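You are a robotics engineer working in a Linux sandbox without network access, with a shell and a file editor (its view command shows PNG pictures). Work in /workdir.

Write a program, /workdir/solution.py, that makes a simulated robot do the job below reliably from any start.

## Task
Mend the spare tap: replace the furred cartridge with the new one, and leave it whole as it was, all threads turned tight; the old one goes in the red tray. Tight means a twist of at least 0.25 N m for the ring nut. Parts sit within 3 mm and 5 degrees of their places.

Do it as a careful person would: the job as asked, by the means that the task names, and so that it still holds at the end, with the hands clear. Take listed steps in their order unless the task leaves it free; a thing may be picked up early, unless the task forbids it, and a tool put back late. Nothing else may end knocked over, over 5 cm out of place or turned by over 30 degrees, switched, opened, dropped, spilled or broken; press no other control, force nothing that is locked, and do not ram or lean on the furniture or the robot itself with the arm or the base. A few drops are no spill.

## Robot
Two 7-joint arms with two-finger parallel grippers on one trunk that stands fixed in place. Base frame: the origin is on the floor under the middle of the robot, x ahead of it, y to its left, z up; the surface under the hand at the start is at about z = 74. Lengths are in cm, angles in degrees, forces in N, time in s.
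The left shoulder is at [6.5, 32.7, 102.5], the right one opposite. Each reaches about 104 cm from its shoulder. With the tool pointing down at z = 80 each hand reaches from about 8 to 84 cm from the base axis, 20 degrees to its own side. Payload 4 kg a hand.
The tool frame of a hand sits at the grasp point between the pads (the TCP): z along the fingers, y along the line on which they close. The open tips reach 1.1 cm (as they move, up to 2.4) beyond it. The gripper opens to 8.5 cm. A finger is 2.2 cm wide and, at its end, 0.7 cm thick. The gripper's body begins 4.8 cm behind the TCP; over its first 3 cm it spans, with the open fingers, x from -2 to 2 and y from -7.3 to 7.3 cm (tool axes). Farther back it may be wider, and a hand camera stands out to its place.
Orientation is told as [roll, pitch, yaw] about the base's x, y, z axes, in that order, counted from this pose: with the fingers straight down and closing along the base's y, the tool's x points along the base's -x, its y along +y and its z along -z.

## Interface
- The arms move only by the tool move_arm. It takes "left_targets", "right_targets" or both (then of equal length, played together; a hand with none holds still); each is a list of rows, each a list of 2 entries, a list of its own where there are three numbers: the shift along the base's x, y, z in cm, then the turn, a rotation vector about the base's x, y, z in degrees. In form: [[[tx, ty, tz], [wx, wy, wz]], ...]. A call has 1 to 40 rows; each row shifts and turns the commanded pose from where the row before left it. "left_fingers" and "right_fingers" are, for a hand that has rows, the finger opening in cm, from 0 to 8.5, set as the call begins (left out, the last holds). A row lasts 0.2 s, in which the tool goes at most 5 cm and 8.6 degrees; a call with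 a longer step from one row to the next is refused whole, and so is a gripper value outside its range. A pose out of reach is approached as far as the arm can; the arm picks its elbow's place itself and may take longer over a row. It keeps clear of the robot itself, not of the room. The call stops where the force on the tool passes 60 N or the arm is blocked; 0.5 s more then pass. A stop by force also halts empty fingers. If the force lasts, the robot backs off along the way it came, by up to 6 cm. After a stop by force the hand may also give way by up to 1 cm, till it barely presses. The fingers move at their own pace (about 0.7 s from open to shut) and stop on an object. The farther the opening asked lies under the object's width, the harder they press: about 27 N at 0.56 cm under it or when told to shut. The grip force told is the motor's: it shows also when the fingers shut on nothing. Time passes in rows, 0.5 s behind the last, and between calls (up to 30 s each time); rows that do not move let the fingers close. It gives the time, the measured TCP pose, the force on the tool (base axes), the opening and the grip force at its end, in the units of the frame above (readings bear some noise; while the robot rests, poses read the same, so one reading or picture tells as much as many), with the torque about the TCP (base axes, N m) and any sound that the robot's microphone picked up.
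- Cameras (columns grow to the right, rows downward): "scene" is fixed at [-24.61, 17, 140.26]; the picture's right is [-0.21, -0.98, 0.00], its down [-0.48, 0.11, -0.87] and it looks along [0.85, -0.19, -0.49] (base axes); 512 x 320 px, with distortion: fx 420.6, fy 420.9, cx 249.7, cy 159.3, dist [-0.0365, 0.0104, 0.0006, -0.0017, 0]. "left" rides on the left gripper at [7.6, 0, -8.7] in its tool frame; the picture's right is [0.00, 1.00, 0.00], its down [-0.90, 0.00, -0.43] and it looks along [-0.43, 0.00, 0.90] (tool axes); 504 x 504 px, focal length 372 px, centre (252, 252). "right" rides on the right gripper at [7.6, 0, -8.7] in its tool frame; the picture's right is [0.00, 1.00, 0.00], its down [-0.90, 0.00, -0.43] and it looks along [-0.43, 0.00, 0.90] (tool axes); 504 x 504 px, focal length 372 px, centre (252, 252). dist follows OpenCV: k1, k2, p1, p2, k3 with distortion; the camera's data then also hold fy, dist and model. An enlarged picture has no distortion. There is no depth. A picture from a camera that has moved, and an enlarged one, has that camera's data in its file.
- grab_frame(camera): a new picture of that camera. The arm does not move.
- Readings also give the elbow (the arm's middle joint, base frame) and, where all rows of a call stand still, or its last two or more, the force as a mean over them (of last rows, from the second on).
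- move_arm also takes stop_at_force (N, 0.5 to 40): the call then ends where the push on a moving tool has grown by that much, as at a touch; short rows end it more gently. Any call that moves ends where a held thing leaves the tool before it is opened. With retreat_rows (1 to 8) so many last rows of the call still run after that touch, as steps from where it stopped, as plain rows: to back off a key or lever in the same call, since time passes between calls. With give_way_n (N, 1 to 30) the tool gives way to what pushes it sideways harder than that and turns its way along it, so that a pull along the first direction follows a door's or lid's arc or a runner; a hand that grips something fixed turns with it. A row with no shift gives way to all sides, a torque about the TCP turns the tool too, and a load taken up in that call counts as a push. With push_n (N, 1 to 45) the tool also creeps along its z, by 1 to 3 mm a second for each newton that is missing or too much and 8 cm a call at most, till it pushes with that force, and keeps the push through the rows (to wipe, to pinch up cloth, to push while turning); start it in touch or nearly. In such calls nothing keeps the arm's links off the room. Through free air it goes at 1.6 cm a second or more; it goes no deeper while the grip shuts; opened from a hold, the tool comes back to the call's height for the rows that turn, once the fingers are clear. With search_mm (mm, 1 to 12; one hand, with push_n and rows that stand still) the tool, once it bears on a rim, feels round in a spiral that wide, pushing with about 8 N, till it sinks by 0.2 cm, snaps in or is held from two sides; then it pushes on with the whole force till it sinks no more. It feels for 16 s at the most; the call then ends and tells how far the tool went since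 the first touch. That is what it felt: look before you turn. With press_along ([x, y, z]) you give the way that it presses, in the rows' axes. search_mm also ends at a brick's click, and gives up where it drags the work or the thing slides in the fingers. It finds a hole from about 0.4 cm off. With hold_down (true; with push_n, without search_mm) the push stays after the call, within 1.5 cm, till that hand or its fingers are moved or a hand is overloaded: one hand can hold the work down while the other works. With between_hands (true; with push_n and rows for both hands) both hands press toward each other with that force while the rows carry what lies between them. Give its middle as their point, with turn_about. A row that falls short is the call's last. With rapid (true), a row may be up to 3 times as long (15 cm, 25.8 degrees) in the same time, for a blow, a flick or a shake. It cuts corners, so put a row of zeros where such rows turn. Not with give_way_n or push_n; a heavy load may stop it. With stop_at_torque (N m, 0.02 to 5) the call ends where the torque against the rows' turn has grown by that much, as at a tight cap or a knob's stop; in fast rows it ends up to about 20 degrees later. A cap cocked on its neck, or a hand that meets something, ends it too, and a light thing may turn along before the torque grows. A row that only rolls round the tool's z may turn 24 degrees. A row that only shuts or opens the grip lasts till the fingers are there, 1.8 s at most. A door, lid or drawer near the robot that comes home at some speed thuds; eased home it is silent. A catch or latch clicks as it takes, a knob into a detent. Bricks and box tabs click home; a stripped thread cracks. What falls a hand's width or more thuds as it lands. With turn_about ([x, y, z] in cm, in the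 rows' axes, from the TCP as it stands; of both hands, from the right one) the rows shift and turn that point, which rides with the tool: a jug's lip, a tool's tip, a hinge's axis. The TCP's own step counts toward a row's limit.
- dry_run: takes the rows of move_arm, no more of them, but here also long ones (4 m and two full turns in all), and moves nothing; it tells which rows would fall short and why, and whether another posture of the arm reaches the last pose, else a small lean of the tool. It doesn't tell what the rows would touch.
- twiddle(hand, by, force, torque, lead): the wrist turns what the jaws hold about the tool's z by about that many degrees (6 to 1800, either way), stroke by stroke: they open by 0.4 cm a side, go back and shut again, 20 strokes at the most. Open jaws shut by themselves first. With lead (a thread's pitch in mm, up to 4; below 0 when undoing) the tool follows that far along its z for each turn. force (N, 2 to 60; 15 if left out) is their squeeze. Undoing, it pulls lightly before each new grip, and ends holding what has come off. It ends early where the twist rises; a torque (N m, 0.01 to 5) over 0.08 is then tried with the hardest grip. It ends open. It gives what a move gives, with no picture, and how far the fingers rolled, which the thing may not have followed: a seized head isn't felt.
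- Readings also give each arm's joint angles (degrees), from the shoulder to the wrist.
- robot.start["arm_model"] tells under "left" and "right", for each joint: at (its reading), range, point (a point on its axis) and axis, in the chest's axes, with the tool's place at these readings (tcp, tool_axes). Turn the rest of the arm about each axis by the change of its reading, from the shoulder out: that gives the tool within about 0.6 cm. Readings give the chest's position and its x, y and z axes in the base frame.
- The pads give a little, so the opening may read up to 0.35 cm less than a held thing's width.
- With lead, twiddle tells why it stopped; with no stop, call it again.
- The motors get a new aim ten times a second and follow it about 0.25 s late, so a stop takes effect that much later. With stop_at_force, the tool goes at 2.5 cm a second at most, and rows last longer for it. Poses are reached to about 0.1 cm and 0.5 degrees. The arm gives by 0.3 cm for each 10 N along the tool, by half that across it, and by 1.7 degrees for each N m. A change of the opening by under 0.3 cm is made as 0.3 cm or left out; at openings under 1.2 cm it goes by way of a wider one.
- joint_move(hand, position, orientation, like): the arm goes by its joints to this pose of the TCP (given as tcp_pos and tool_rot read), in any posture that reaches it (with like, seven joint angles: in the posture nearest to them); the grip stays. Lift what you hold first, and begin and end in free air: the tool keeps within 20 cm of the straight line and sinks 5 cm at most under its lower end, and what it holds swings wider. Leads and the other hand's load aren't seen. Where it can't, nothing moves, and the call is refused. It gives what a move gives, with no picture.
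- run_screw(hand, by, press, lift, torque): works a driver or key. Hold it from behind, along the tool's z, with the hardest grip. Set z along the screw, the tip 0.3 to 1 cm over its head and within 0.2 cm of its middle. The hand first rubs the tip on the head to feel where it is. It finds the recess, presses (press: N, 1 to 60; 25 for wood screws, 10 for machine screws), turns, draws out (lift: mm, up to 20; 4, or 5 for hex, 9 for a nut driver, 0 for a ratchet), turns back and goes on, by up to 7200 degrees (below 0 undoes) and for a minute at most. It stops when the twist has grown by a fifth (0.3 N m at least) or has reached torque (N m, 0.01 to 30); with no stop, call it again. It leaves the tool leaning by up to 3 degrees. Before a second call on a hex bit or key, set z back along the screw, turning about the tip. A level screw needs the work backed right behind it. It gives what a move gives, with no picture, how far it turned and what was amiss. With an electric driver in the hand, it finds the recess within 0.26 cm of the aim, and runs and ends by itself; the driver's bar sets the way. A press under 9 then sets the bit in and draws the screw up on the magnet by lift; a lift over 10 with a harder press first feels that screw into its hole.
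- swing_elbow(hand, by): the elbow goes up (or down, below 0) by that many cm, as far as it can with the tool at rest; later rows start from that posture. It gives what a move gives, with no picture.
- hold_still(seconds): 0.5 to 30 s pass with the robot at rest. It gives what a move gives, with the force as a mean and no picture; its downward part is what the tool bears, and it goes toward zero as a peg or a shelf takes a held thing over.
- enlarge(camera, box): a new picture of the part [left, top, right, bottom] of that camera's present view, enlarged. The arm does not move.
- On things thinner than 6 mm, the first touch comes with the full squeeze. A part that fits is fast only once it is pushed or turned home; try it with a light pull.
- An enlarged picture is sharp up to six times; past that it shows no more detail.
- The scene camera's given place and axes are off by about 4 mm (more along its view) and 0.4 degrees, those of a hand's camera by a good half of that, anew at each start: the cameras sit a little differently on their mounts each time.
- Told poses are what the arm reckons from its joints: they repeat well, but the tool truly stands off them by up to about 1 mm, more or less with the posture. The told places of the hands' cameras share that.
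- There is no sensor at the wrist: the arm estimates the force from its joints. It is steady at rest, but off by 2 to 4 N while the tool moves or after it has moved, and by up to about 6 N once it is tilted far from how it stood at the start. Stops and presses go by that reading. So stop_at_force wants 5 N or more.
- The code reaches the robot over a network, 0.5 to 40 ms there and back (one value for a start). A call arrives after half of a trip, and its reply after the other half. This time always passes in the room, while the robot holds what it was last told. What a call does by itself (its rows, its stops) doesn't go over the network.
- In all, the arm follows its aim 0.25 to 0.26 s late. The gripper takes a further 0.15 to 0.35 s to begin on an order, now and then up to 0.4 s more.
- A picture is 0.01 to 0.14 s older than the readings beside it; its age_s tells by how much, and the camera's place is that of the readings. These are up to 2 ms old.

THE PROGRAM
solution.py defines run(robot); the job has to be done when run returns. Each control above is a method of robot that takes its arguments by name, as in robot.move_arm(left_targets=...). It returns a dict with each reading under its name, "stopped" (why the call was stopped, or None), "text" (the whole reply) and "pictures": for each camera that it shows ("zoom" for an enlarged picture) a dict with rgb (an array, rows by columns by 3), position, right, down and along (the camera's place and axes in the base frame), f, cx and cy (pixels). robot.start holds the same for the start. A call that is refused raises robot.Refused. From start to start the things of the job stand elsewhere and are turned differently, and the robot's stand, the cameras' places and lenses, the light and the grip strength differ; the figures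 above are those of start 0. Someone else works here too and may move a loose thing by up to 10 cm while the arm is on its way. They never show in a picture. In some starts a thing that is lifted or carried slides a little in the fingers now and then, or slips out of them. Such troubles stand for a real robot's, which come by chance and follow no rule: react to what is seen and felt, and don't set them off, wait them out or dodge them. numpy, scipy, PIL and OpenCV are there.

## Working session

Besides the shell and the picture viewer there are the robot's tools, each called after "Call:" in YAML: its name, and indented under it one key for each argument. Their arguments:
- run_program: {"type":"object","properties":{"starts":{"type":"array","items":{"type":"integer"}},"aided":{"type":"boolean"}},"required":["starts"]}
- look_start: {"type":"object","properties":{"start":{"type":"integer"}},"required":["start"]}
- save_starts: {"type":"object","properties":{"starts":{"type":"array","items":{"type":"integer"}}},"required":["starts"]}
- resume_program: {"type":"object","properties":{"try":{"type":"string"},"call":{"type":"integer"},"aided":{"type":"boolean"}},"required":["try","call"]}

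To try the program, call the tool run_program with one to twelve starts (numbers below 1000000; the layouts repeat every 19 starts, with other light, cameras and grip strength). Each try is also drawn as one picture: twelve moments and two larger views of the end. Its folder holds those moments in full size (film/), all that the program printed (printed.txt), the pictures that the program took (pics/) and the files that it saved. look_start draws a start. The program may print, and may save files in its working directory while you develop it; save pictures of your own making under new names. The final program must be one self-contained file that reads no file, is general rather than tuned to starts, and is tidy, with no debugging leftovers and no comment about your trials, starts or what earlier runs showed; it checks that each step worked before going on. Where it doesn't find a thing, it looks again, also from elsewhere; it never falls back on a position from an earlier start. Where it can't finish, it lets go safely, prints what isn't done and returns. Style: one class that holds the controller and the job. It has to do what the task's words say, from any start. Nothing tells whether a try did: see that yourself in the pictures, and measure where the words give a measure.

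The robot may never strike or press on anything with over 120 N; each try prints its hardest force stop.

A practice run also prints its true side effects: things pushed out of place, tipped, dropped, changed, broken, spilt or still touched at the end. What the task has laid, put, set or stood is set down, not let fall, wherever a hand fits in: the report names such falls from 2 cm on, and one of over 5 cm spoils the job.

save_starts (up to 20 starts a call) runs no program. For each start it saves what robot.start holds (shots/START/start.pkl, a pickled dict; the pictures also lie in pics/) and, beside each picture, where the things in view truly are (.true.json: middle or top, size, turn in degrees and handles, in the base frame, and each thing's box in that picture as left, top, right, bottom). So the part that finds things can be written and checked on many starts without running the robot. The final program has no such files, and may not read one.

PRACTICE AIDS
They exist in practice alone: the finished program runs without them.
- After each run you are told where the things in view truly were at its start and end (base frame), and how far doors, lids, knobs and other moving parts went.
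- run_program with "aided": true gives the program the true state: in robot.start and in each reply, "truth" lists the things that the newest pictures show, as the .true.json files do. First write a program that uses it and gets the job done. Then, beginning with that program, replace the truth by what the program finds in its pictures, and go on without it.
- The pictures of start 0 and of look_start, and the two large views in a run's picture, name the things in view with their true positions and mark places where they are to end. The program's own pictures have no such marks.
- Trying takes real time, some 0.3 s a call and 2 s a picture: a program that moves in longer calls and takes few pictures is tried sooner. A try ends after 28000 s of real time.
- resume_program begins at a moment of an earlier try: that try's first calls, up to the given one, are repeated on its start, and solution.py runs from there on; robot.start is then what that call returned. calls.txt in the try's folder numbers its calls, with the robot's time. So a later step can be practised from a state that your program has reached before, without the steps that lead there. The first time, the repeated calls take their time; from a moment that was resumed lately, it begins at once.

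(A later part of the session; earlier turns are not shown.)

View /workdir/tmp/a.png

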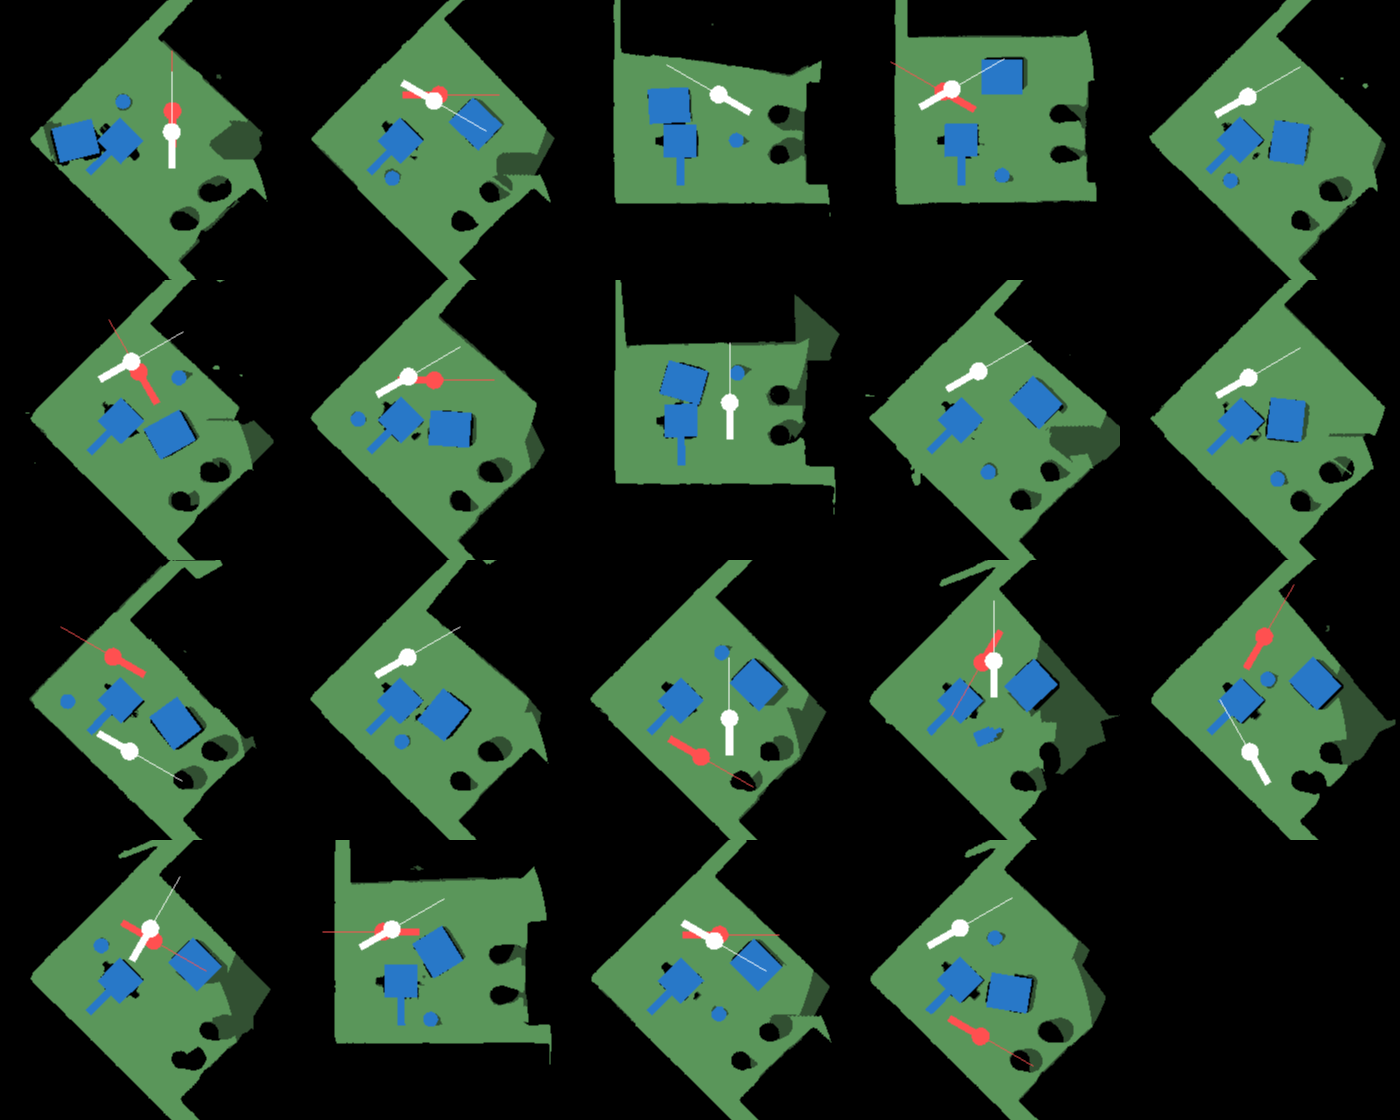

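```bash
cd /workdir && wc -l src/*.py && cat src/a_head.py && cat src/b_find.py
```

```text
  304 src/a_head.py
  202 src/b_find.py
  891 src/c_job.py
 1397 total
"""Mends the spare tap: lever off, ring nut off, old cartridge into the red tray,
new cartridge in, ring nut on and tight, lever back on as it pointed before.

Lengths are in cm and angles in degrees. A pose is a 4 x 4 matrix in the base frame. A part's
own frame lies in the middle of its underside, with z along its axis and x along its handle.
"""
from contextlib import suppress
from itertools import product
from types import SimpleNamespace as Record

import cv2
import numpy as np
from scipy.spatial.transform import Rotation

TABLE = 74.0
X, Y, Z = np.eye(3)
SIDE = {"left": 1, "right": -1}


# ---------------------------------------------------------------- poses

def frame(position=(0, 0, 0), turn=(0, 0, 0)):
    """The pose with this position and this rotation vector."""
    pose = np.eye(4)
    pose[:3, :3] = Rotation.from_rotvec(np.array(turn, float), degrees=True).as_matrix()
    pose[:3, 3] = position
    return pose


def shifted(pose, shift):
    return frame(shift) @ pose


def carried(pose, points):
    """Points given in the frame of a pose, as they lie in the frame that holds the pose."""
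    return np.asarray(points, float) @ pose[:3, :3].T + pose[:3, 3]


def inverse(pose):
    return np.linalg.inv(pose)


def bearing(vector):
    return float(np.degrees(np.arctan2(vector[1], vector[0])))


def heading(angle):
    return np.array([np.cos(np.radians(angle)), np.sin(np.radians(angle)), 0.0])


def wrapped(angle, period=360):
    return (angle + period / 2) % period - period / 2


def apart(a, b):
    """The level distance between two points."""
    return float(np.hypot(a[0] - b[0], a[1] - b[1]))


def tilt(poses):
    """The angle between the z axis of each pose and the upright."""
    return np.degrees(np.arccos(np.clip(poses[..., 2, 2], -1, 1)))


def turn_between(a, b):
    """The rotation vector that turns pose a into pose b."""
    return Rotation.from_matrix(b[:3, :3] @ a[:3, :3].T).as_rotvec(degrees=True)


# ---------------------------------------------------------------- shapes

def shape(colour, profile=(), bars=()):
    """A turned body, given as its closed (radius, height) profile, with boxes (pose, size) on it."""
    section = np.zeros((600, 200), np.uint8)
    if profile:
        mirrored = [(-r, z) for r, z in profile]
        for half in (profile, mirrored):
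            cv2.fillPoly(section, [np.round((np.array(half) + (0.2, 0.2)) * 50).astype(np.int32)], 1)
    return Record(colour=colour, profile=list(profile), bars=list(bars),
                  section=cv2.erode(section, np.ones((5, 5), np.uint8)) > 0)


CARTRIDGE = [(0, 0), (1.75, 0), (1.75, 4.03), (1.2, 4.03), (1.2, 5.0), (0.48, 5.0), (0.48, 6.76), (0, 6.76)]
SHAPES = {
    "new cartridge": shape("blue", CARTRIDGE),
    "old cartridge": shape("furred", CARTRIDGE),
    "stem": shape("brass", [(0, 5.0), (0.48, 5.0), (0.48, 6.76), (0, 6.76)]),
    "ring nut": shape("brass", [(2.27, 0), (2.55, 0), (2.55, 2.7), (2.3, 3.35), (1.32, 3.35), (1.32, 2.82),
                                (2.27, 2.82)]),
    "lever": shape("steel", [(0.6, 0), (2.1, 0), (2.1, 2.0), (1.96, 2.66), (0, 3.0), (0, 1.8), (0.6, 1.8)],
                   [(frame((5.3, 0, 3.05), -12 * Y), (7.6, 1.55, 0.4))]),
    "tray": shape("red", bars=[(frame((0, 0, 1.1)), (10.0, 8.5, 2.2))]),
    "base": shape("wood", bars=[(frame((0, 0, 0.6)), (8.0, 8.0, 1.2))]),
    "body": shape("steel", [(0, 1.2), (2.75, 1.2), (2.75, 1.6), (2.25, 1.6), (2.25, 7.6), (2.1, 7.6), (2.1, 8.6),
                            (1.8, 8.6), (1.8, 6.4), (0, 6.4)],
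                  [(frame((6.3, 0, 5.45), -14 * Y), (9.6, 1.7, 1.7))]),
}
CORNERS = np.array(list(product((-0.5, 0.5), repeat=3)))


def ring(radius, height, count):
    angle = np.arange(count) * 2 * np.pi / count
    return np.stack([radius * np.cos(angle), radius * np.sin(angle), np.full(count, height)], 1)


def convex_pieces(form):
    """Point sets whose hulls together fill a shape."""
    bands = zip(form.profile, form.profile[1:])
    return ([np.vstack([ring(*a, 28), ring(*b, 28)]) for a, b in bands if a[1] < b[1]]
            + [carried(pose, CORNERS * size) for pose, size in form.bars])


def outline(name):
    return np.vstack(convex_pieces(SHAPES[name]))


def inside(form, points):
    """For each point in a shape's own frame: whether it lies within the shape."""
    radius = np.hypot(points[..., 0], points[..., 1])
    rows = np.clip(np.round((points[..., 2] + 0.2) * 50), 0, 599).astype(int)
    within = form.section[rows, np.clip(np.round((radius + 0.2) * 50), 0, 199).astype(int)]
    for pose, size in form.bars:
        within = within | (np.abs(carried(inverse(pose), points)) < np.array(size) / 2 - 0.04).all(-1)
    return within


def edges(form, eye):
    """Points and directions along a shape's creases and along its outline as seen from eye."""
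    points, directions = [], []

    def line(a, b):
        count = int(np.linalg.norm(b - a) / 0.2) + 2
        points.append(np.linspace(a, b, count))
        directions.append(np.tile((b - a) / np.linalg.norm(b - a), (count, 1)))

    for (r, z), (r_next, z_next) in zip(form.profile, form.profile[1:] + form.profile[:1]):
        if r > 0:
            points.append(ring(r, z, int(20 + 24 * r)))
            directions.append(np.cross(Z, points[-1]) / r)
        if r == r_next and z < z_next and 0 < r < np.hypot(*eye[:2]):
            for side in (-1, 1):
                rim = r * heading(bearing(eye) + side * np.degrees(np.arccos(r / np.hypot(*eye[:2]))))
                line(rim + z * Z, rim + z_next * Z)
    for pose, size in form.bars:
        corners = carried(pose, CORNERS * size)
        for corner, bit in product(range(8), (1, 2, 4)):
            if not corner & bit:
                line(corners[corner], corners[corner | bit])
    return np.vstack(points), np.vstack(directions)


# ---------------------------------------------------------------- pictures

def project(view, points):
    local = (np.asarray(points) - view.camera[:3, 3]) @ view.camera[:3, :3]
    return view.focal * local[..., :2] / np.maximum(local[..., 2:], 1.0) + view.centre


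def back_project(view, height):
    """For each pixel: the point at this height that it shows."""
    pixels = np.dstack(np.meshgrid(np.arange(view.size[1]), np.arange(view.size[0])))
    rays = np.dstack([(pixels - view.centre) / view.focal, np.ones(view.size)]) @ view.camera[:3, :3].T
    return view.camera[:3, 3] + rays * (height - view.camera[2, 3]) / np.minimum(rays[..., 2:], -0.05)


def covered(view, pieces):
    """The pixels that these convex point sets cover."""
    mask = np.zeros(view.size, np.uint8)
    for points in pieces:
        pixels = np.round(np.clip(project(view, points), -3000, 3000) * 8).astype(np.int32)
        cv2.fillConvexPoly(mask, cv2.convexHull(pixels), 1, shift=3)
    return mask > 0


def silhouette(view, things):
    return covered(view, [carried(pose, piece) for name, pose in things for piece in convex_pieces(SHAPES[name])])


def grown(mask, pixels):
    return cv2.dilate(mask.astype(np.uint8), cv2.getStructuringElement(cv2.MORPH_ELLIPSE, (2 * pixels + 1,) * 2)) > 0


def depth_in(mask):
    """For each pixel of a mask: how far it is from the mask's border."""
    return cv2.distanceTransform(mask.astype(np.uint8), cv2.DIST_L2, 5)


def sampled(image, pixels):
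    """The image's values at an array (rows, columns, 2) of places; zero outside it."""
    return cv2.remap(image, pixels.astype(np.float32), None, cv2.INTER_LINEAR, borderMode=cv2.BORDER_CONSTANT)


def edge_tensor(rgb):
    """For each pixel: the products (xx, xy, yy) of the gradients, summed over the colours."""
    level = cv2.GaussianBlur(np.log(rgb.astype(np.float32) + 20), (0, 0), 0.9)
    across, down = (cv2.Scharr(level, -1, *order, scale=1 / 32) for order in ((1, 0), (0, 1)))
    return np.dstack([(across * across).sum(2), (across * down).sum(2), (down * down).sum(2)])


def with_sheen(green, pale, tensor):
    """Adds to the green pixels the paler ones that join them without an edge between."""
    smooth = pale & (tensor[..., 0] + tensor[..., 2] < 0.045 ** 2)
    _, patches = cv2.connectedComponents(smooth.astype(np.uint8), connectivity=4)
    greenness = np.bincount(patches.ravel(), green.ravel()) / np.maximum(np.bincount(patches.ravel()), 1)
    return green | (smooth & (greenness[patches] > 0.3))


def colour_masks(rgb, tensor):
    """Sorts the pixels by colour, with the green of the table as the reference for the light's cast."""
    level = np.log(cv2.GaussianBlur(rgb.astype(np.float32), (0, 0), 1.0) + 8)
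    red, blue = level[..., 0] - level[..., 1], level[..., 2] - level[..., 1]
    green = (red < -0.22) & (blue > -0.35) & (blue < 0.15) & (level[..., 1] > 4)
    enough = green.mean() > 0.03
    if enough:
        green &= red < np.percentile(red[green], 15) + 0.09
    red = red - (np.median(red[green]) if enough else -0.36)
    blue = blue - (np.median(blue[green]) if enough else -0.06)
    pale = (red < 0.24) & (blue > -0.2) & (blue < 0.11) & (level[..., 1] > 3.7)
    return {"table": with_sheen(pale & (red < 0.11), pale, tensor),
            "blue": (blue > 0.35) & (red < 0.15),
            "brass": (blue < -0.5) & (red < 0.8),
            "wood": (blue < -0.15) & (red > 0.25) & (red < 0.8),
            "red": red > 0.85,
            "steel": (red > 0.11) & (red < 0.6) & (blue > -0.1) & (blue < 0.35),
            "furred": (red > 0.11) & (red < 0.6) & (blue > -0.18) & (blue < 0.1)}


def backdrop(view, free):
    """The areas, such as floor and leaflets, that are too broad to be a part and cannot bear one."""
    plain = free & ~(view.masks["table"] | view.masks["wood"] | view.masks["red"])
    radius = int(4.5 * view.focal / (view.camera[2, 3] - TABLE))
    disc = cv2.getStructuringElement(cv2.MORPH_ELLIPSE, (2 * radius + 1,) * 2).astype(np.float32)
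    filled, seen = (cv2.filter2D(mask.astype(np.float32), -1, disc / disc.sum()) for mask in (plain, free))
    outside = (filled < 0.92 * seen) | (seen < 0.4)
    return plain & (depth_in(outside) < radius) & ~view.once_bare


def visible_edges(view, things, others=()):
    """The edge points of these things that the camera sees, with their normals in the picture."""
    eye = view.camera[:3, 3]
    found = [(pose, *edges(SHAPES[name], carried(inverse(pose), eye))) for name, pose in things]
    points = np.vstack([carried(pose, local) for pose, local, _ in found])
    directions = np.vstack([along @ pose[:3, :3].T for pose, _, along in found])
    rays = (eye - points) / np.linalg.norm(eye - points, axis=1, keepdims=True)
    steps = points[:, None] + rays[:, None] * (np.linspace(0.25, 3.7, 36) ** 2)[:, None]
    pixels = project(view, points)
    seen = sampled(view.clear, pixels[None])[0] > 0.99
    for name, pose in [*things, *others]:
        seen &= ~inside(SHAPES[name], carried(inverse(pose), steps)).any(1)
    tangents = (project(view, points + 0.01 * directions) - pixels)[seen]
    normals = tangents[:, ::-1] * (1, -1) / (np.linalg.norm(tangents, axis=1, keepdims=True) + 1e-9)
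    return points[seen], normals


def edge_support(view, points, normals):
    """For each row of points: how well the picture bears out edges there, from 0 to 1."""
    xx, xy, yy = np.moveaxis(sampled(view.tensor, project(view, points)), -1, 0)
    normal = xx * normals[:, 0] ** 2 + 2 * xy * normals[:, 0] * normals[:, 1] + yy * normals[:, 1] ** 2
    strength = np.sqrt(np.maximum(normal - 4 * (xx + yy - normal), 0))
    return (strength / (strength + 0.04)).mean(1)


def fit_edges(view, things, shifts, turns=(), others=(), rounds=4):
    """Moves things as one, by up to the given shifts and rotation vectors, onto the picture's edges.

    Returns the first thing's new pose and the support that the picture gives it.
    """
    moves = np.array([[*s, 0, 0, 0] for s in shifts] + [[0, 0, 0, *t] for t in turns], float)
    support, span = 0.0, 1.0
    for _ in range(rounds):
        points, normals = visible_edges(view, things, others)
        if len(points) < 30:
            return things[0][1], 0.0
        origin = carried(things[0][1], 2 * Z)
        effects = moves[:, None, :3] + np.cross(np.radians(moves[:, None, 3:]), points - origin)
        reaches = np.abs(((project(view, points + effects) - project(view, points)) * normals).sum(2)).mean(1)
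        counts = np.clip(np.ceil(reaches * span / 1.2), 2, 0.5 * 9000 ** (1 / len(moves))).astype(int)
        amounts = span * np.array(list(product(*[np.linspace(-1, 1, 2 * n + 1) for n in counts])))
        scores = np.concatenate([edge_support(view, points + np.tensordot(part, effects, 1), normals)
                                 for part in np.array_split(amounts, len(amounts) // 1000 + 1)])
        move, support = amounts[scores.argmax()] @ moves, float(scores.max())
        change = frame(origin + move[:3], move[3:]) @ frame(-origin)
        things = [(name, change @ pose) for name, pose in things]
        span *= min(0.45, 1.6 / counts.min())
    return things[0][1], support


def fit_freely(view, name, pose, others):
    """Fits a part that may lean any way, from coarse edges to fine. Returns its pose and support."""
    scales = [(Record(**{**vars(view), "tensor": cv2.GaussianBlur(view.tensor, (0, 0), blur)}), span)
              for blur, span in ((3.0, 1.0), (1.5, 0.4))]

    def refined(start, image, span, rounds):
        shifts = (view.camera[:3, :3] * (1.0, 1.0, 1.5)).T
        turns = 16 * start[:3, :3].T[:3 if SHAPES[name].bars else 2]
        return fit_edges(image, [(name, start)], span * shifts, span * turns, others, rounds)

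    trials = []
    for lean in [0 * X] + [28 * heading(angle) for angle in range(0, 360, 60)]:
        trial = pose @ frame(2 * Z, lean) @ frame(-2 * Z)
        for image, span in scales:
            trial, _ = refined(trial, image, span, 1)
        trials.append(refined(trial, view, 0.2, 1))
    return refined(max(trials, key=lambda trial: trial[1])[0], view, 0.25, 3)


# ---------------------------------------------------------------- finding things

def top_view(x, y, rows, columns):
    """A view straight down on a patch of the table, at four pixels to the centimetre."""
    return Record(camera=frame((x, y, TABLE + 1e4), 180 * X), focal=4e4, size=(rows, columns),
                  centre=np.array([columns // 2, rows // 2]))


PLAN = top_view(55, 0, 400, 360)
STAMP = top_view(0, 0, 91, 91)
GRID = np.dstack([*np.meshgrid(55 + (np.arange(360) - 180) / 4, (200 - np.arange(400)) / 4), np.zeros((400, 360))])
UPRIGHT = frame(TABLE * Z)
PALM = CORNERS * (3.0, 8.0, 1.0) - 5.7 * Z


def rectified(view, image, height):
    """The picture laid out on the plan, as if all that it shows were at this height."""
    return sampled(image.astype(np.float32), project(view, GRID + height * Z))


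def finger_pieces(gap):
    """Convex point sets in the tool's frame that hold the fingers and the palm."""
    tip, inner = 2.45 - 1.35 * (gap / 8.5) ** 2.8, gap / 2
    levels = [[(1.1, inner, inner + 0.7, tip), (1.1, inner, inner + 0.7, tip - 3.8)],
              [(0.7, inner + 0.5, inner + 1.2, tip - 1.5), (1.0, inner + 0.5, inner + 1.9, tip - 4.2)],
              [(1.2, inner + 0.2, inner + 2.2, tip - 4.8), (1.7, 1.0, 6.4 + gap / 10, -5.5)]]
    fingers = [np.array([(x * half, side * y, z) for half, *across, z in piece for y in across for x in (-1, 1)])
               for piece in levels for side in (-1, 1)]
    return fingers + [PALM]


def share(mask, region):
    """The part of a region that a mask covers."""
    return float(mask[region].mean()) if region.any() else 0.0


def resting(name, *turns):
    """A part turned by these rotation vectors, one after the other, with its lowest point on the table."""
    pose = np.eye(4)
    for turn in turns:
        pose = frame(turn=turn) @ pose
    return shifted(pose, (TABLE - carried(pose, outline(name))[:, 2].min()) * Z)


RESTS = {"tray": [UPRIGHT],
         "lever": [UPRIGHT, resting("lever", 187 * Y),
                   *[resting("lever", -spin * side * Z, lean * side * X)
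                     for spin, lean in ((8, 90), (25, 56)) for side in (-1, 1)]],
         "ring nut": [UPRIGHT, resting("ring nut", 90 * Y), resting("ring nut", 180 * Y)],
         "old cartridge": [UPRIGHT, resting("old cartridge", 90 * Y)],
         "new cartridge": [UPRIGHT, resting("new cartridge", 90 * Y)]}


def rated(view, name, pose, support, others):
    """A fitted pose with how well the colours in and around its outline agree, and how much is in sight.

    Weaker edges are enough for a thing that stands alone on the table, or where the table was bare before.
    """
    whole, raised = silhouette(view, [(name, pose)]), pose[2, 3] > TABLE + 5
    free = (view.clear > 0) & ~silhouette(view, [other for other in others if other[0] != "base" and not raised])
    body, around = whole & free, grown(whole, 9) & ~grown(whole, 3) & free
    coloured = view.masks[SHAPES[name].colour]
    colour = -0.7 * share(coloured, around)
    if name.endswith("cartridge"):
        stem = silhouette(view, [("stem", pose)]) & free
        body &= ~stem
        colour -= max(0.0, 0.4 - share(view.masks["brass"] | view.masks["wood"], stem)) * (stem.sum() > 150)
    colour += share(coloured, body) - (name == "lever") * share(view.masks["brass"], body)
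    points = carried(pose, outline(name))
    pixels = project(view, points)
    sight = share(free, whole) * np.mean((pixels >= 0).all(1) & (pixels < view.size[::-1]).all(1))
    bare = view.masks["table"] | view.masks["red"]
    newcomer = (share(view.once_bare, body) > 0.7 and share(bare, around) > 0.6
                and share(bare | view.backdrop, around) > 0.9)
    alone = sight > 0.7 and (newcomer or share(bare, around) > 0.8 and colour > 0.45)
    if raised:
        credible = support > 0.42 and pose[2, 3] > TABLE + SEAT[name] - 0.6
    else:
        clashes = any(inside(SHAPES[other], carried(inverse(place), points)).mean() > 0.08 for other, place in others)
        credible = support > (0.6 if clashes else 0.36 if alone else 0.53)
    return Record(pose=pose, support=support, colour=colour, sight=sight, alone=alone, credible=credible,
                  score=colour + 3 * support + 0.3 * newcomer)


def is_round(name, pose):
    """Whether a thing in this pose looks the same however it is turned on the table."""
    return not SHAPES[name].bars and abs(pose[2, 2]) > 0.99


def match(view, name, pose, others):
    """Fits and rates a loose thing near this pose, keeping its height and lean."""
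    turns = [] if is_round(name, pose) else [9 * Z]
    return rated(view, name, *fit_edges(view, [(name, pose)], [1.1 * X, 1.1 * Y], turns, others), others)


def proposals(view, name, rest, free):
    """The poses where the outline of a thing resting so stands out best in its colour."""
    height = np.median(carried(rest, outline(name))[:, 2]) + 0.4
    mirroring = (name == "lever") & view.once_bare & grown(view.tensor[..., 0] + view.tensor[..., 2] > 0.05 ** 2, 3)
    votes = np.select([view.masks[SHAPES[name].colour], mirroring, ~view.backdrop], [1.0, 0.4, -1.0])
    plan = rectified(view, votes * free, height)
    yaws, layers = [0] if is_round(name, rest) else range(0, 360, 10), []
    for yaw in yaws:
        stamp = silhouette(STAMP, [(name, frame(turn=yaw * Z) @ rest)])
        around = grown(stamp, 5) & ~grown(stamp, 2)
        layers.append(cv2.filter2D(plan, -1, (stamp / stamp.sum() - 0.6 * around / around.sum()).astype(np.float32)))
    layers, poses = np.array(layers) * view.extent, []
    peak = layers.max()
    while len(poses) < 18 and layers.max() > max(0.4, 0.8 * peak):
        layer, row, column = np.unravel_index(layers.argmax(), layers.shape)
        poses.append(frame(GRID[row, column], yaws[layer] * Z) @ rest)
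        alike = np.abs(wrapped(np.array(yaws) - yaws[layer])) < 15
        layers[alike, max(row - 14, 0):row + 15, max(column - 14, 0):column + 15] = 0
    return poses


def table_matches(view, name, others):
    """Matches for a loose thing anywhere on the table, in each of its resting poses."""
    free = (view.clear > 0) & ~silhouette(view, [other for other in others if other[0] != "base"])
    return [match(view, name, pose, others) for rest in RESTS[name] for pose in proposals(view, name, rest, free)]


def is_plain(found):
    """Whether a match leaves no room for doubt."""
    return found.credible and found.support > 0.57 and found.colour > 0.3 and found.sight > 0.6


def best_rest(view, found, others):
    """Tries the lever in each of its resting poses with the handle where this match has it, as they look much alike."""
    eye, handle = view.camera[:3, 3], SHAPES["lever"].bars[0][0]
    seen, trials = found.pose @ handle, [found]
    for rest in RESTS["lever"]:
        pose = frame(turn=(bearing(seen[:, 0]) - bearing((rest @ handle)[:, 0])) * Z) @ rest
        point = (pose @ handle)[:3, 3]
        on_ray = eye + (seen[:3, 3] - eye) * (point[2] - eye[2]) / (seen[2, 3] - eye[2])
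        trials.append(match(view, "lever", shifted(pose, on_ray - point), others))
    return max(trials, key=lambda trial: trial.support * trial.alone)


def best_match(view, name, matches, others):
    """The best credible match, or None. Unless it is plain or stands alone, the part may lean on something."""
    likely = sorted((m for m in matches if m.colour > 0.2 and m.sight > 0.35), key=lambda m: -m.score)
    if name == "lever":
        alone = [m if is_plain(m) else best_rest(view, m, others) for m in [m for m in likely if m.alone][:3]]
        likely = sorted([m for m in likely if not m.alone] + alone, key=lambda m: -m.score)
    credible = [m for m in likely if m.credible and m.score > 1.65]
    if name != "tray" and not any(is_plain(m) or m.alone for m in credible[:1]):
        for start in [m for m in likely if m.sight > 0.6][:2]:
            found = rated(view, name, *fit_freely(view, name, start.pose, others), others)
            lowest = carried(found.pose, outline(name))[:, 2].min()
            better = found.support > max(0.52, start.support + 0.06) and found.colour > 0.3
            if found.credible and better and lowest > TABLE - 0.6 and (tilt(found.pose) > 8 or lowest > TABLE + 5):
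                found.pose = shifted(found.pose, max(0.0, TABLE - lowest) * Z)
                credible.append(found)
    return max(credible, key=lambda m: m.score, default=None)


SEAT = {"base": 0.0, "body": 0.0, "old cartridge": 6.4, "new cartridge": 6.4, "ring nut": 7.7, "lever": 11.4}
WHOLE_TAP = ["base", "body", "ring nut", "lever"]


def assembled(tap, names):
    """These parts with the poses that they have on the tap."""
    return [(name, tap @ frame(SEAT[name] * Z)) for name in names]


def find_tap(view):
    """The pose of the whole tap in this picture, with x along its spout, or None."""
    brass = cv2.GaussianBlur(rectified(view, view.masks["brass"] * view.clear, TABLE + SEAT["ring nut"] + 2), (0, 0), 6)
    for _ in range(4):
        row, column = np.unravel_index(brass.argmax(), brass.shape)
        if brass[row, column] < 0.08:
            break
        cv2.circle(brass, (int(column), int(row)), 24, 0, -1)
        trials = [fit_edges(view, assembled(frame(GRID[row, column], yaw * Z) @ UPRIGHT, WHOLE_TAP),
                            [2.6 * X, 2.6 * Y], rounds=1) for yaw in range(0, 360, 12)]
        tap = max(trials, key=lambda trial: trial[1])[0]
        tap, support = fit_edges(view, assembled(tap, WHOLE_TAP), [0.9 * X, 0.9 * Y], [8 * Z])
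        base, body, nut, lever = assembled(tap, WHOLE_TAP)
        wood = share(view.masks["wood"], silhouette(view, [base]) & ~silhouette(view, [body, nut, lever]))
        ring_seen = share(view.masks["brass"], silhouette(view, [nut]) & ~silhouette(view, [lever]))
        if wood > 0.35 and ring_seen > 0.25 and support > 0.4:
            return tap
    return None


def tap_matches(view, name, tap, others):
    """Matches for a part on the tap's axis, seated or not."""
    seat = tap @ frame(SEAT[name] * Z)
    in_sight = sampled(view.clear, project(view, seat[None, None, :3, 3]))[0, 0]
    if not in_sight and apart(seat[:3, 3], view.camera[:3, 3]) > 12:
        return []
    matches = []
    for yaw, lift in product(range(0, 360, 20) if name == "lever" else [0], (0.3, 1.3, 2.3)):
        pose, support = fit_edges(view, [(name, seat @ frame(lift * Z, yaw * Z))], [0.05 * X, 0.05 * Y, 0.6 * Z],
                                  [11 * Z] * (name == "lever"), others)
        matches.append(rated(view, name, pose, support, others))
        if support > 0.55:
            break
    return matches
```

```bash
cd /workdir && sed -n 1,420p src/c_job.py
```

```text
# ---------------------------------------------------------------- the hand

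DOWN = frame(turn=180 * Y)
UPPER_ARM, FOREARM, WRIST_LENGTH = 42.1, 31.5, 31.0
WRIST_RANGE = 105
PLAIN_POSTURE = [28, 12, 0, 78, 0, 90, 0]
PITCH = 0.15
TRAY_FLOOR = 0.4
PRESSING_HEIGHT = 17.8
FIRM_TWIST = 0.35
FEELING_TURN = 24
TRIES = 24
STILL = [[0, 0, 0], [0, 0, 0]]
# width: between the pads; opening: to pass round it; tips: the fingers' ends over its underside;
# middle: where it is held when it has tumbled; entry: how far over its seat it first meets the tap
PARTS = {"lever": Record(width=4.2, opening=6.4, tips=0.25, middle=0.8, entry=1.8),
         "ring nut": Record(width=5.05, opening=7.0, tips=0.4, middle=1.6, entry=2.8),
         "old cartridge": Record(width=3.5, opening=5.8, tips=2.7, middle=2.3, entry=2.2),
         "new cartridge": Record(width=3.5, opening=5.8, tips=2.7, middle=2.3, entry=2.2)}


def tool_pose(position, yaw, lean=0):
    """The tool pointing down, then leant so that its fingers point toward the camera's side."""
    return frame(position, yaw * Z) @ frame(turn=lean * Y) @ DOWN


def tool_yaw(tools):
    turn = tools @ DOWN
    return np.degrees(np.arctan2(turn[..., 1, 0] - turn[..., 0, 1], turn[..., 0, 0] + turn[..., 1, 1]))


def tool_lean(tools):
    return 180 - tilt(tools)


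def tool_swing(tool):
    """The rotation vector that is left of a tool's turn once its yaw is taken out."""
    return turn_between(tool_pose((0, 0, 0), tool_yaw(tool)), tool)


def camera_pose(picture):
    pose = frame(picture["position"])
    pose[:3, :3] = Rotation.from_matrix(np.array([picture[axis] for axis in ("right", "down", "along")]).T).as_matrix()
    return pose


def grasps(name, tumbled):
    """Tool poses in a part's frame that hold it across its diameter, clear of the lever's handle."""
    part, lever = PARTS[name], name == "lever"
    if tumbled:
        ways = product((82, 90, 98, 262, 270, 278), range(70, 291, 10)) if lever else product([0], range(0, 360, 5))
        return np.array([tool_pose((part.middle - 0.015 * lever * max(abs(lean - 180) - 90, 0)) * Z, yaw, lean)
                         @ frame(-1.8 * Z) for yaw, lean in ways])
    leans = np.arange(-32, 33, 8)
    heights = part.tips + 0.9 * np.cos(np.radians(leans)) + 1.1 * np.abs(np.sin(np.radians(leans)))
    return np.array([tool_pose(height * Z, yaw, lean) @ frame(-1.4 * Z)
                     for yaw in ((0, 180) if lever else [0]) for lean, height in zip(leans, heights)])


def stances(name):
    """The ways to leave a part on the table: upright, so that it tips upright, on its side or upside down."""
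    tipping = {"lever": 28 * X, "ring nut": 25 * Y}.get(name, 15 * Y)
    return RESTS[name] + [resting(name, side * tipping) for side in (-1, 1)]


def footprint(name, pose):
    """Points just over the table that mark the room a part takes in this pose."""
    points = np.vstack([ring(PARTS[name].width / 2, 1.5, 12)] + [[(x, 0, 3.0) for x in (4, 6, 8)]] * (name == "lever"))
    return carried(pose, points) * (1, 1, 0) + (TABLE + 0.5) * Z


def hand_points(gap):
    """Points on the parts of the hand that can touch something, in the tool's frame."""
    body = [(x, y, -4.8) for x in (-2, 2) for y in np.linspace(-7.3, 7.3, 7)]
    camera = [(x, y, -8.0) for x in (6, 10.4) for y in (-4.5, -1.5, 1.5, 4.5)]
    return np.vstack([*finger_pieces(gap)[:4], body, camera, *[ring(4.8, -back, 12) for back in range(10, 32, 3)]])


def backed_off(tools, level):
    """These tool poses drawn back from a part: along the fingers, or level so as to pass under the lever's handle."""
    level = np.asarray(level)[..., None]
    back = -tools[..., :3, 2] * np.where(level, (1, 1, 0.1), 1)
    poses = tools.copy()
    poses[..., :3, 3] += np.where(level, 5.0, 3.0) * back / np.linalg.norm(back, axis=-1, keepdims=True)
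    return poses


def clearances(heights, poses, points):
    """For each pose: how far the points that it carries stay from all on the plan that reaches up to them."""
    levels = TABLE + np.arange(0.0, 28.0, 0.5)
    maps = np.array([(depth_in(heights <= level) - depth_in(heights > level)) / 4 for level in levels])
    found = []
    for some in np.array_split(poses, len(poses) // 2000 + 1):
        placed = points @ np.swapaxes(some[:, :3, :3], 1, 2) + some[:, None, :3, 3]
        level = np.clip((placed[..., 2] - TABLE - 0.4) // 0.5, 0, len(levels) - 1).astype(int)
        cells = np.clip(project(PLAN, placed).round(), 0, np.array(PLAN.size[::-1]) - 1).astype(int)
        column, row = cells[..., 0], cells[..., 1]
        found.append(np.where(placed[..., 2] > TABLE + 0.1, np.minimum(maps[level, row, column], 20), -5).min(1))
    return np.concatenate(found)


def require(condition, trouble):
    """Ends the present attempt at a step unless the condition holds."""
    if not condition:
        raise InterruptedError(trouble)


class TapMender:
    """Drives one arm through the job; the other is kept out of the way."""

    def __init__(self, robot):
        self.robot = robot
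        self.reading = robot.start
        self.hand = "right"
        self.aims = {hand: self.tool(hand) for hand in SIDE}
        self.told_mounts = {hand: inverse(self.tool(hand)) @ camera_pose(robot.start["pictures"][hand])
                            for hand in SIDE}
        self.mounts = dict(self.told_mounts)
        self.ground = np.zeros(PLAN.size, bool)     # bare table when last seen
        self.once_bare = np.zeros(PLAN.size, bool)  # bare table at any time
        self.unfit = np.zeros(PLAN.size, bool)      # where a part found no footing
        self.sightings = []
        self.tap = None
        self.places = {}                            # poses of the things that are not held
        self.placed = set()                         # parts put down and not taken since
        self.held = None
        self.grip = None                            # pose of the held part in the tool's frame
        self.setbacks = []                          # tool poses that failed, each with a cost
        self.wary = False                           # whether to search whole pictures

    # ------------------------------------------------------------ moving

    def call(self, control, **arguments):
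        """Runs a control and keeps its reading. Returns whether the tool ended on the pose it was given."""
        self.reading = {**self.reading, **getattr(self.robot, control)(**arguments)}
        if self.reading["stopped"] or "out of reach" in self.reading["text"] or "push_n" in arguments:
            self.aims[self.hand] = self.tool()
            return False
        return True

    def told(self, quantity):
        return self.reading[f"{self.hand}_{quantity}"]

    def tool(self, hand=None):
        """The measured pose of a hand's tool."""
        hand = hand or self.hand
        pose = frame(self.reading[f"{hand}_tcp_pos"])
        pose[:3, :3] = Rotation.from_euler("xyz", self.reading[f"{hand}_tool_rot"], degrees=True).as_matrix()
        return pose @ DOWN

    @property
    def aim(self):
        return self.aims[self.hand]

    def shoulder(self, hand=None):
        return np.array([6.5, 32.7 * SIDE[hand or self.hand], 102.5])

    def twist(self, tools):
        """How far these tool poses are turned from the middle of the wrist's range."""
        out = tools[..., :3, 3] - self.shoulder()
        return wrapped(tool_yaw(tools) - np.degrees(np.arctan2(out[..., 1], out[..., 0])) - 180)

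    def roll_to(self, goal):
        """The change of yaw that leads to the goal within the wrist's range."""
        sweep = bearing(goal[:3, 3] - self.shoulder()) - bearing(self.aim[:3, 3] - self.shoulder())
        wound = -SIDE[self.hand] * self.told("joint angles")[6]
        return wrapped(sweep) + self.twist(goal) - wound - wrapped(self.twist(self.aim) - wound)

    def move(self, goal, step=3.0, roll=None, roll_step=8.0, fingers=None, **guard):
        """Moves the tool straight to a pose. Returns whether it got there without a stop."""
        start, roll = self.aim, self.roll_to(goal) if roll is None else roll
        way, swing = goal[:3, 3] - start[:3, 3], tool_swing(goal) - tool_swing(start)
        turn = abs(roll) + np.linalg.norm(swing)
        count = int(np.ceil(max(1, np.linalg.norm(way) / step, turn / roll_step)))
        path = [frame(start[:3, 3] + part * way, tool_swing(start) + part * swing)
                @ tool_pose((0, 0, 0), tool_yaw(start) + part * roll) for part in np.linspace(0, 1, count + 1)]
        rows = [[(b - a)[:3, 3].tolist(), turn_between(a, b).tolist()] for a, b in zip(path, path[1:])]
        if fingers is not None:
            guard[f"{self.hand}_fingers"] = fingers
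        leaning = max(tool_lean(start), tool_lean(goal)) > 20 and turn > 12
        batch = 2 if leaning else 40
        for first in range(0, count, batch):
            arrived = self.call("move_arm", **{f"{self.hand}_targets": rows[first:first + batch]}, **guard)
            if arrived:
                self.aims[self.hand] = path[min(first + batch, count)]
            self.check_hold()
            if not self.reading["stopped"] and (leaning or not arrived):
                self.raise_elbow()
            if not arrived:
                return False
        return True

    def raise_elbow(self):
        """Swings the elbow back up if it has sunk to one side, toward the room or the other arm."""
        out = carried(self.aim, -WRIST_LENGTH * Z) - self.shoulder()
        elbow = self.told("elbow") - self.shoulder()
        if abs(np.cross(heading(bearing(out)), elbow)[2]) > 12 or elbow[1] * SIDE[self.hand] > 11:
            self.call("swing_elbow", hand=self.hand, by=10)

    def untangle(self):
        """Goes to a plain posture high over the table if the arm is bent over backward or a joint is at its end.

        Returns whether that was needed.
        """
        angles = np.array(self.told("joint angles"))
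        if abs(angles[0]) < 95 and angles[5] > 0 and np.abs(angles).max() < 172:
            return False
        home = tool_pose((40, 15 * SIDE[self.hand], TABLE + 38), tool_yaw(self.aim))
        self.travel(home)
        if self.aim[2, 3] > TABLE + 26:
            with suppress(self.robot.Refused):
                self.call("joint_move", hand=self.hand, position=home[:3, 3].tolist(),
                          orientation=[0, 0, wrapped(tool_yaw(home) - self.twist(home))], like=PLAIN_POSTURE)
                self.aims[self.hand] = self.tool()
        return True

    def rise(self, height, **options):
        return self.move(shifted(self.aim, height * Z), roll=0, **options)

    def set_fingers(self, opening):
        self.call("move_arm", **{f"{self.hand}_targets": [STILL] * 3, f"{self.hand}_fingers": opening})

    def cruise(self):
        """The height at which the tool and what it holds pass over all that stands on the table."""
        lever_on = self.tap is None or self.on_tap("lever")
        return TABLE + (20.5 if lever_on else 19.0)

    def travel(self, goal, fingers=None):
        """Goes up, across and down to a pose in free air. Returns whether it got there."""
        here, there, way = self.aim[2, 3], goal[2, 3], apart(self.aim[:3, 3], goal[:3, 3])
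        far = way > 1.5 or np.linalg.norm(turn_between(self.aim, goal)) > 12
        height = max(there, self.cruise() if far else here, min(here, TABLE + 30) if way > 12 else 0)
        climb = min(height, self.cruise()) - here
        if climb > 0.5 and not self.rise(climb) and not self.reading["stopped"]:
            self.move(tool_pose((*self.aim[:2, 3], here + climb), tool_yaw(self.aim)))
        if far and self.aim[2, 3] < self.cruise() - 3:
            return False
        over = shifted(goal, (height - there) * Z)
        if far and max(tool_lean(self.aim), tool_lean(goal)) > 35:
            for pose in (self.aim, over):
                self.move(tool_pose(pose[:3, 3], tool_yaw(pose)))
        if not self.move(over, fingers=fingers) and self.reading["stopped"]:
            return False
        return np.allclose(self.aim, goal, atol=0.01) or self.move(goal, step=0.5, stop_at_force=15)

    def reach(self, goal, fingers=None):
        """Travels to a pose that the job needs. One that proves out of reach is avoided from then on."""
        if not self.travel(goal, fingers):
            self.setbacks.append((goal, 12))
            self.untangle()
            raise InterruptedError("the way is blocked")

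    def visit(self, viewpoint):
        """Travels to a viewpoint, with the fingers open if they are empty."""
        fingers = None if self.held else 8.5
        self.travel(viewpoint, fingers)
        if self.untangle():
            self.travel(viewpoint, fingers)

    def settle_on(self, goal):
        """Trims the aim until the measured pose is the goal."""
        for _ in range(2):
            error = (goal - self.tool())[:3, 3]
            if np.linalg.norm(error) < 0.04:
                break
            point = self.aim[:3, 3]
            self.move(frame(point + error, turn_between(self.tool(), goal)) @ shifted(self.aim, -point))

    def clear_arm(self):
        """Takes the present arm up and to its own side."""
        rest = tool_pose((28, 32 * SIDE[self.hand], TABLE + 38), 90 * SIDE[self.hand])
        self.rise(max(0.0, self.cruise() - self.aim[2, 3]))
        self.move(tool_pose(self.aim[:3, 3] + (rest - self.aim)[:3, 3] * (0.3, 0.0, 0.7), tool_yaw(self.aim)))
        self.move(rest)

    # ------------------------------------------------------------ choosing poses

    def strain(self, tools):
        """How awkward these tool poses, and the heights over them, are for the arm with its elbow up."""
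        wrist = tools[..., :3, 3] - WRIST_LENGTH * tools[..., :3, 2] - self.shoulder()
        wrist = np.array([wrist, wrist + np.maximum(self.cruise() - tools[..., 2, 3:], 0) * Z])
        reach, level = np.linalg.norm(wrist, axis=-1), np.hypot(wrist[..., 0], wrist[..., 1])
        slope = np.arctan2(wrist[..., 2], level) - np.arccos(
            np.clip((FOREARM ** 2 + reach ** 2 - UPPER_ARM ** 2) / (2 * FOREARM * reach), -1, 1))
        outward, upward = (tools[..., :2, 2] * wrist[..., :2]).sum(-1) / level, tools[..., 2, 2]
        bend = np.degrees(np.arccos(np.clip(outward * np.cos(slope) + upward * np.sin(slope), -1, 1)))
        droop = np.degrees(slope + np.pi / 2 - np.arctan2(outward, -upward))
        across = np.linalg.norm(wrist + self.shoulder() * (0, 2, 0), axis=-1)
        lean, twist = tool_lean(tools), np.abs(self.twist(tools))
        excesses = [5 * (reach - (UPPER_ARM + FOREARM - 2.1)), 28 - reach, bend - 108, 22 - droop, (38 - across) / 2,
                    (lean > 35) * (wrist[..., 1] * SIDE[self.hand] + 6)]
        return (np.maximum(excesses, 0).sum(0).max(0) + lean / 12 + np.maximum(lean - 42, 0) ** 2 / 40
                + (lean > 35) * np.maximum(55 - twist, 0) / 12 + np.maximum(twist - 90, 0) ** 2 / 600)

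    def table_top(self):
        """The area on the plan that the largest patch of bare table spans."""
        _, patches = cv2.connectedComponents(self.once_bare.astype(np.uint8))
        return covered(PLAN, [GRID[patches == np.bincount(patches[self.once_bare]).argmax()]])

    def height_maps(self, without):
        """The heights on the plan of the known things, and those to allow for all else that is not bare table."""
        known, prints = np.zeros(PLAN.size), np.zeros(PLAN.size, bool)
        for name, pose in self.things():
            for piece in convex_pieces(SHAPES[name]) if SHAPES[name].bars else [outline(name)]:
                points = carried(pose, piece)
                area = covered(PLAN, [points])
                prints |= area
                if name != without:
                    known = np.maximum(known, area * points[:, 2].max())
        unknown = self.unfit | ~(self.ground | grown(prints, 4))
        breadth = cv2.blur(unknown.astype(np.float32), (80, 80)) * np.maximum.accumulate(self.ground, axis=1)
        least = np.where(grown(self.table_top(), 4), 5, 1)
        return known, unknown * (TABLE + np.maximum(54 * (breadth - 0.5), least))

    def burden(self, name, tools, on_tap):
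        """The cost of these tool poses with the open hand round a part: strain, turning, setbacks and crowding."""
        cost = self.strain(tools) + np.abs(wrapped(tool_yaw(tools) - tool_yaw(self.aim))) / 400
        for setback, weight in self.setbacks:
            near = np.linalg.norm((tools - setback)[..., :2, 3], axis=-1) < 8
            cost += weight * near * np.exp(-2 * ((tools - setback)[..., :3, :3] ** 2).sum((-1, -2)))
        easy = cost < 20
        cost[~easy] += 50
        if easy.any() and not on_tap:
            points = hand_points(PARTS[name].opening)
            known, unknown = (clearances(heights, tools[easy], points) for heights in self.height_maps(name))
            cost[easy] += np.interp(known, (-2, 0, 0.5, 1, 2.5), (70, 25, 8, 2, 0))
            cost[easy] += np.interp(unknown, (-2, 0, 0.5, 2), (25, 10, 4, 0))
        return cost

    def choose_grasp(self, name, goals):
        """The tool pose that takes a part best from where it is to one of the goals."""
        holds = grasps(name, tilt(self.places[name]) > 50)
        yaws = [0] if name == "lever" else range(0, 360, 10)
        spins = np.array([self.places[name] @ frame(turn=yaw * Z) for yaw in yaws])
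        tools = spins[:, None] @ holds
        cost = self.burden(name, tools, self.on_tap(name))
        cost += (self.burden(name, goals.poses[:, None] @ holds, goals.on_tap) + goals.costs[:, None]).min(0)
        spin, hold = np.unravel_index(cost.argmin(), cost.shape)
        self.places[name] = spins[spin]
        return tools[spin, hold]

    def held_sideways(self, goals):
        """For each goal: whether the held part is left standing there by fingers that come from its side."""
        return (tilt(goals) < 50) & (tool_lean(inverse(self.grip)) > 50)

    def choose_goal(self, goals):
        """The goal that is best reached with the held part."""
        tools = goals.poses @ inverse(self.grip)
        ends = np.array([tools, backed_off(tools, self.held_sideways(goals.poses))])
        best = np.argmin(self.burden(self.held, ends, goals.on_tap).max(0) + goals.costs)
        require(self.strain(tools[best]) < 16 or not goals.on_tap, "the grasp does not suit the goal")
        return goals.poses[best]

    def viewpoint(self, point, height, yaws=range(0, 360, 15)):
        """An easy tool pose at this height whose axis passes through the point."""
        tools = np.array([tool_pose(point, yaw, lean) @ frame((point[2] - height) / np.cos(np.radians(lean)) * Z)
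                          for yaw in tool_yaw(self.aim) + np.array(yaws) for lean in range(0, 33, 8)])
        return tools[np.argmin(self.burden(None, tools, True))]

    def parking_goals(self, name):
        """Free places on the table near the tap, well away from its edge; for a tumbled part, in any stance."""
        spots = np.array([frame(self.tap[:3, 3] * (1, 1, 0) + radius * heading(angle), yaw * Z)
                          for radius, angle, yaw in product(range(9, 26, 2), range(0, 360, 10), range(0, 360, 30))])
        plain_costs = (0.12 * np.linalg.norm((spots[:, :3, 3] - self.tap[:3, 3])[:, :2], axis=1)
                       + 0.5 * np.maximum(np.linalg.norm((spots[:, :3, 3] - self.shoulder())[:, :2], axis=1) - 63, 0))
        easy = tool_lean(inverse(self.grip)) < 25 if self.held else tilt(self.places[name]) < 10
        if easy and name == "lever":
            plain_costs += self.brink_costs(spots)
        maps, poses, costs = self.height_maps(name), [], []
        for stance in [UPRIGHT] if easy else stances(name):
            known, unknown = (clearances(heights, spots, footprint(name, stance)) for heights in maps)
            cost = (plain_costs + 0.4 * np.maximum(4.0 - known, 0) ** 2
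                    + np.interp(unknown, (0, 3, 5, 8), (30, 7, 1.5, 0)))
            best = np.argsort(cost)[:400 if easy else 1000]
            poses.append(spots[best] @ stance)
            costs.append(cost[best])
        poses, costs = np.vstack(poses), np.concatenate(costs)
        return Record(poses=poses, costs=costs if easy else self.righting_costs(name, poses, costs), on_tap=False)

    def brink_costs(self, poses):
        """The cost of too little table behind the lever, in these poses and on the turn to them.

        A falling lever lands on its handle and springs backward.
        """
        handles = poses[:, :3, 0]
        landings = poses[:, None, :3, 3] - np.array([[8], [14], [20]]) * handles[:, None]
        inland = sampled(depth_in(self.table_top()), project(PLAN, landings)) / 4
        return 0.3 * np.maximum(11 - inland, 0).sum(1) + 8 * np.maximum(0.2 - handles @ self.tap[:3, 0], 0)

    def righting_costs(self, name, poses, costs):
        """Adds to the costs of these poses that of the cheapest chain of regrasps from there to an upright pose."""
        burdens, upright = self.burden(name, poses[:, None] @ grasps(name, True)[::3], False), tilt(poses) < 50
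        totals = np.where(upright, costs + tilt(poses) / 7, np.inf)
        for _ in range(3):
            onward = (burdens + totals[:, None]).min(0)
            totals = np.where(upright, totals, costs + 8 + (burdens + onward).min(1))
        return totals

    def tray_goals(self, _name):
        poses = np.array([self.places["tray"] @ frame(TRAY_FLOOR * Z, yaw * Z) for yaw in range(0, 360, 15)])
        return Record(poses=poses, costs=np.zeros(len(poses)), on_tap=False)

    def tap_goals(self, name):
        yaws = [0] if name == "lever" else range(0, 360, 15)
        poses = np.array([self.tap @ frame(SEAT[name] * Z, yaw * Z) for yaw in yaws])
        return Record(poses=poses, costs=np.zeros(len(poses)), on_tap=True)

    # ------------------------------------------------------------ looking

    def things(self, without=()):
        """All that is known to be there, with its pose."""
        found = list(self.places.items()) + ([] if self.tap is None else assembled(self.tap, ["base", "body"]))
        if self.held:
            found.append((self.held, self.tool() @ self.grip))
        return [(name, pose) for name, pose in found if name not in without]

    def on_tap(self, name):
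        if name not in self.places:
```

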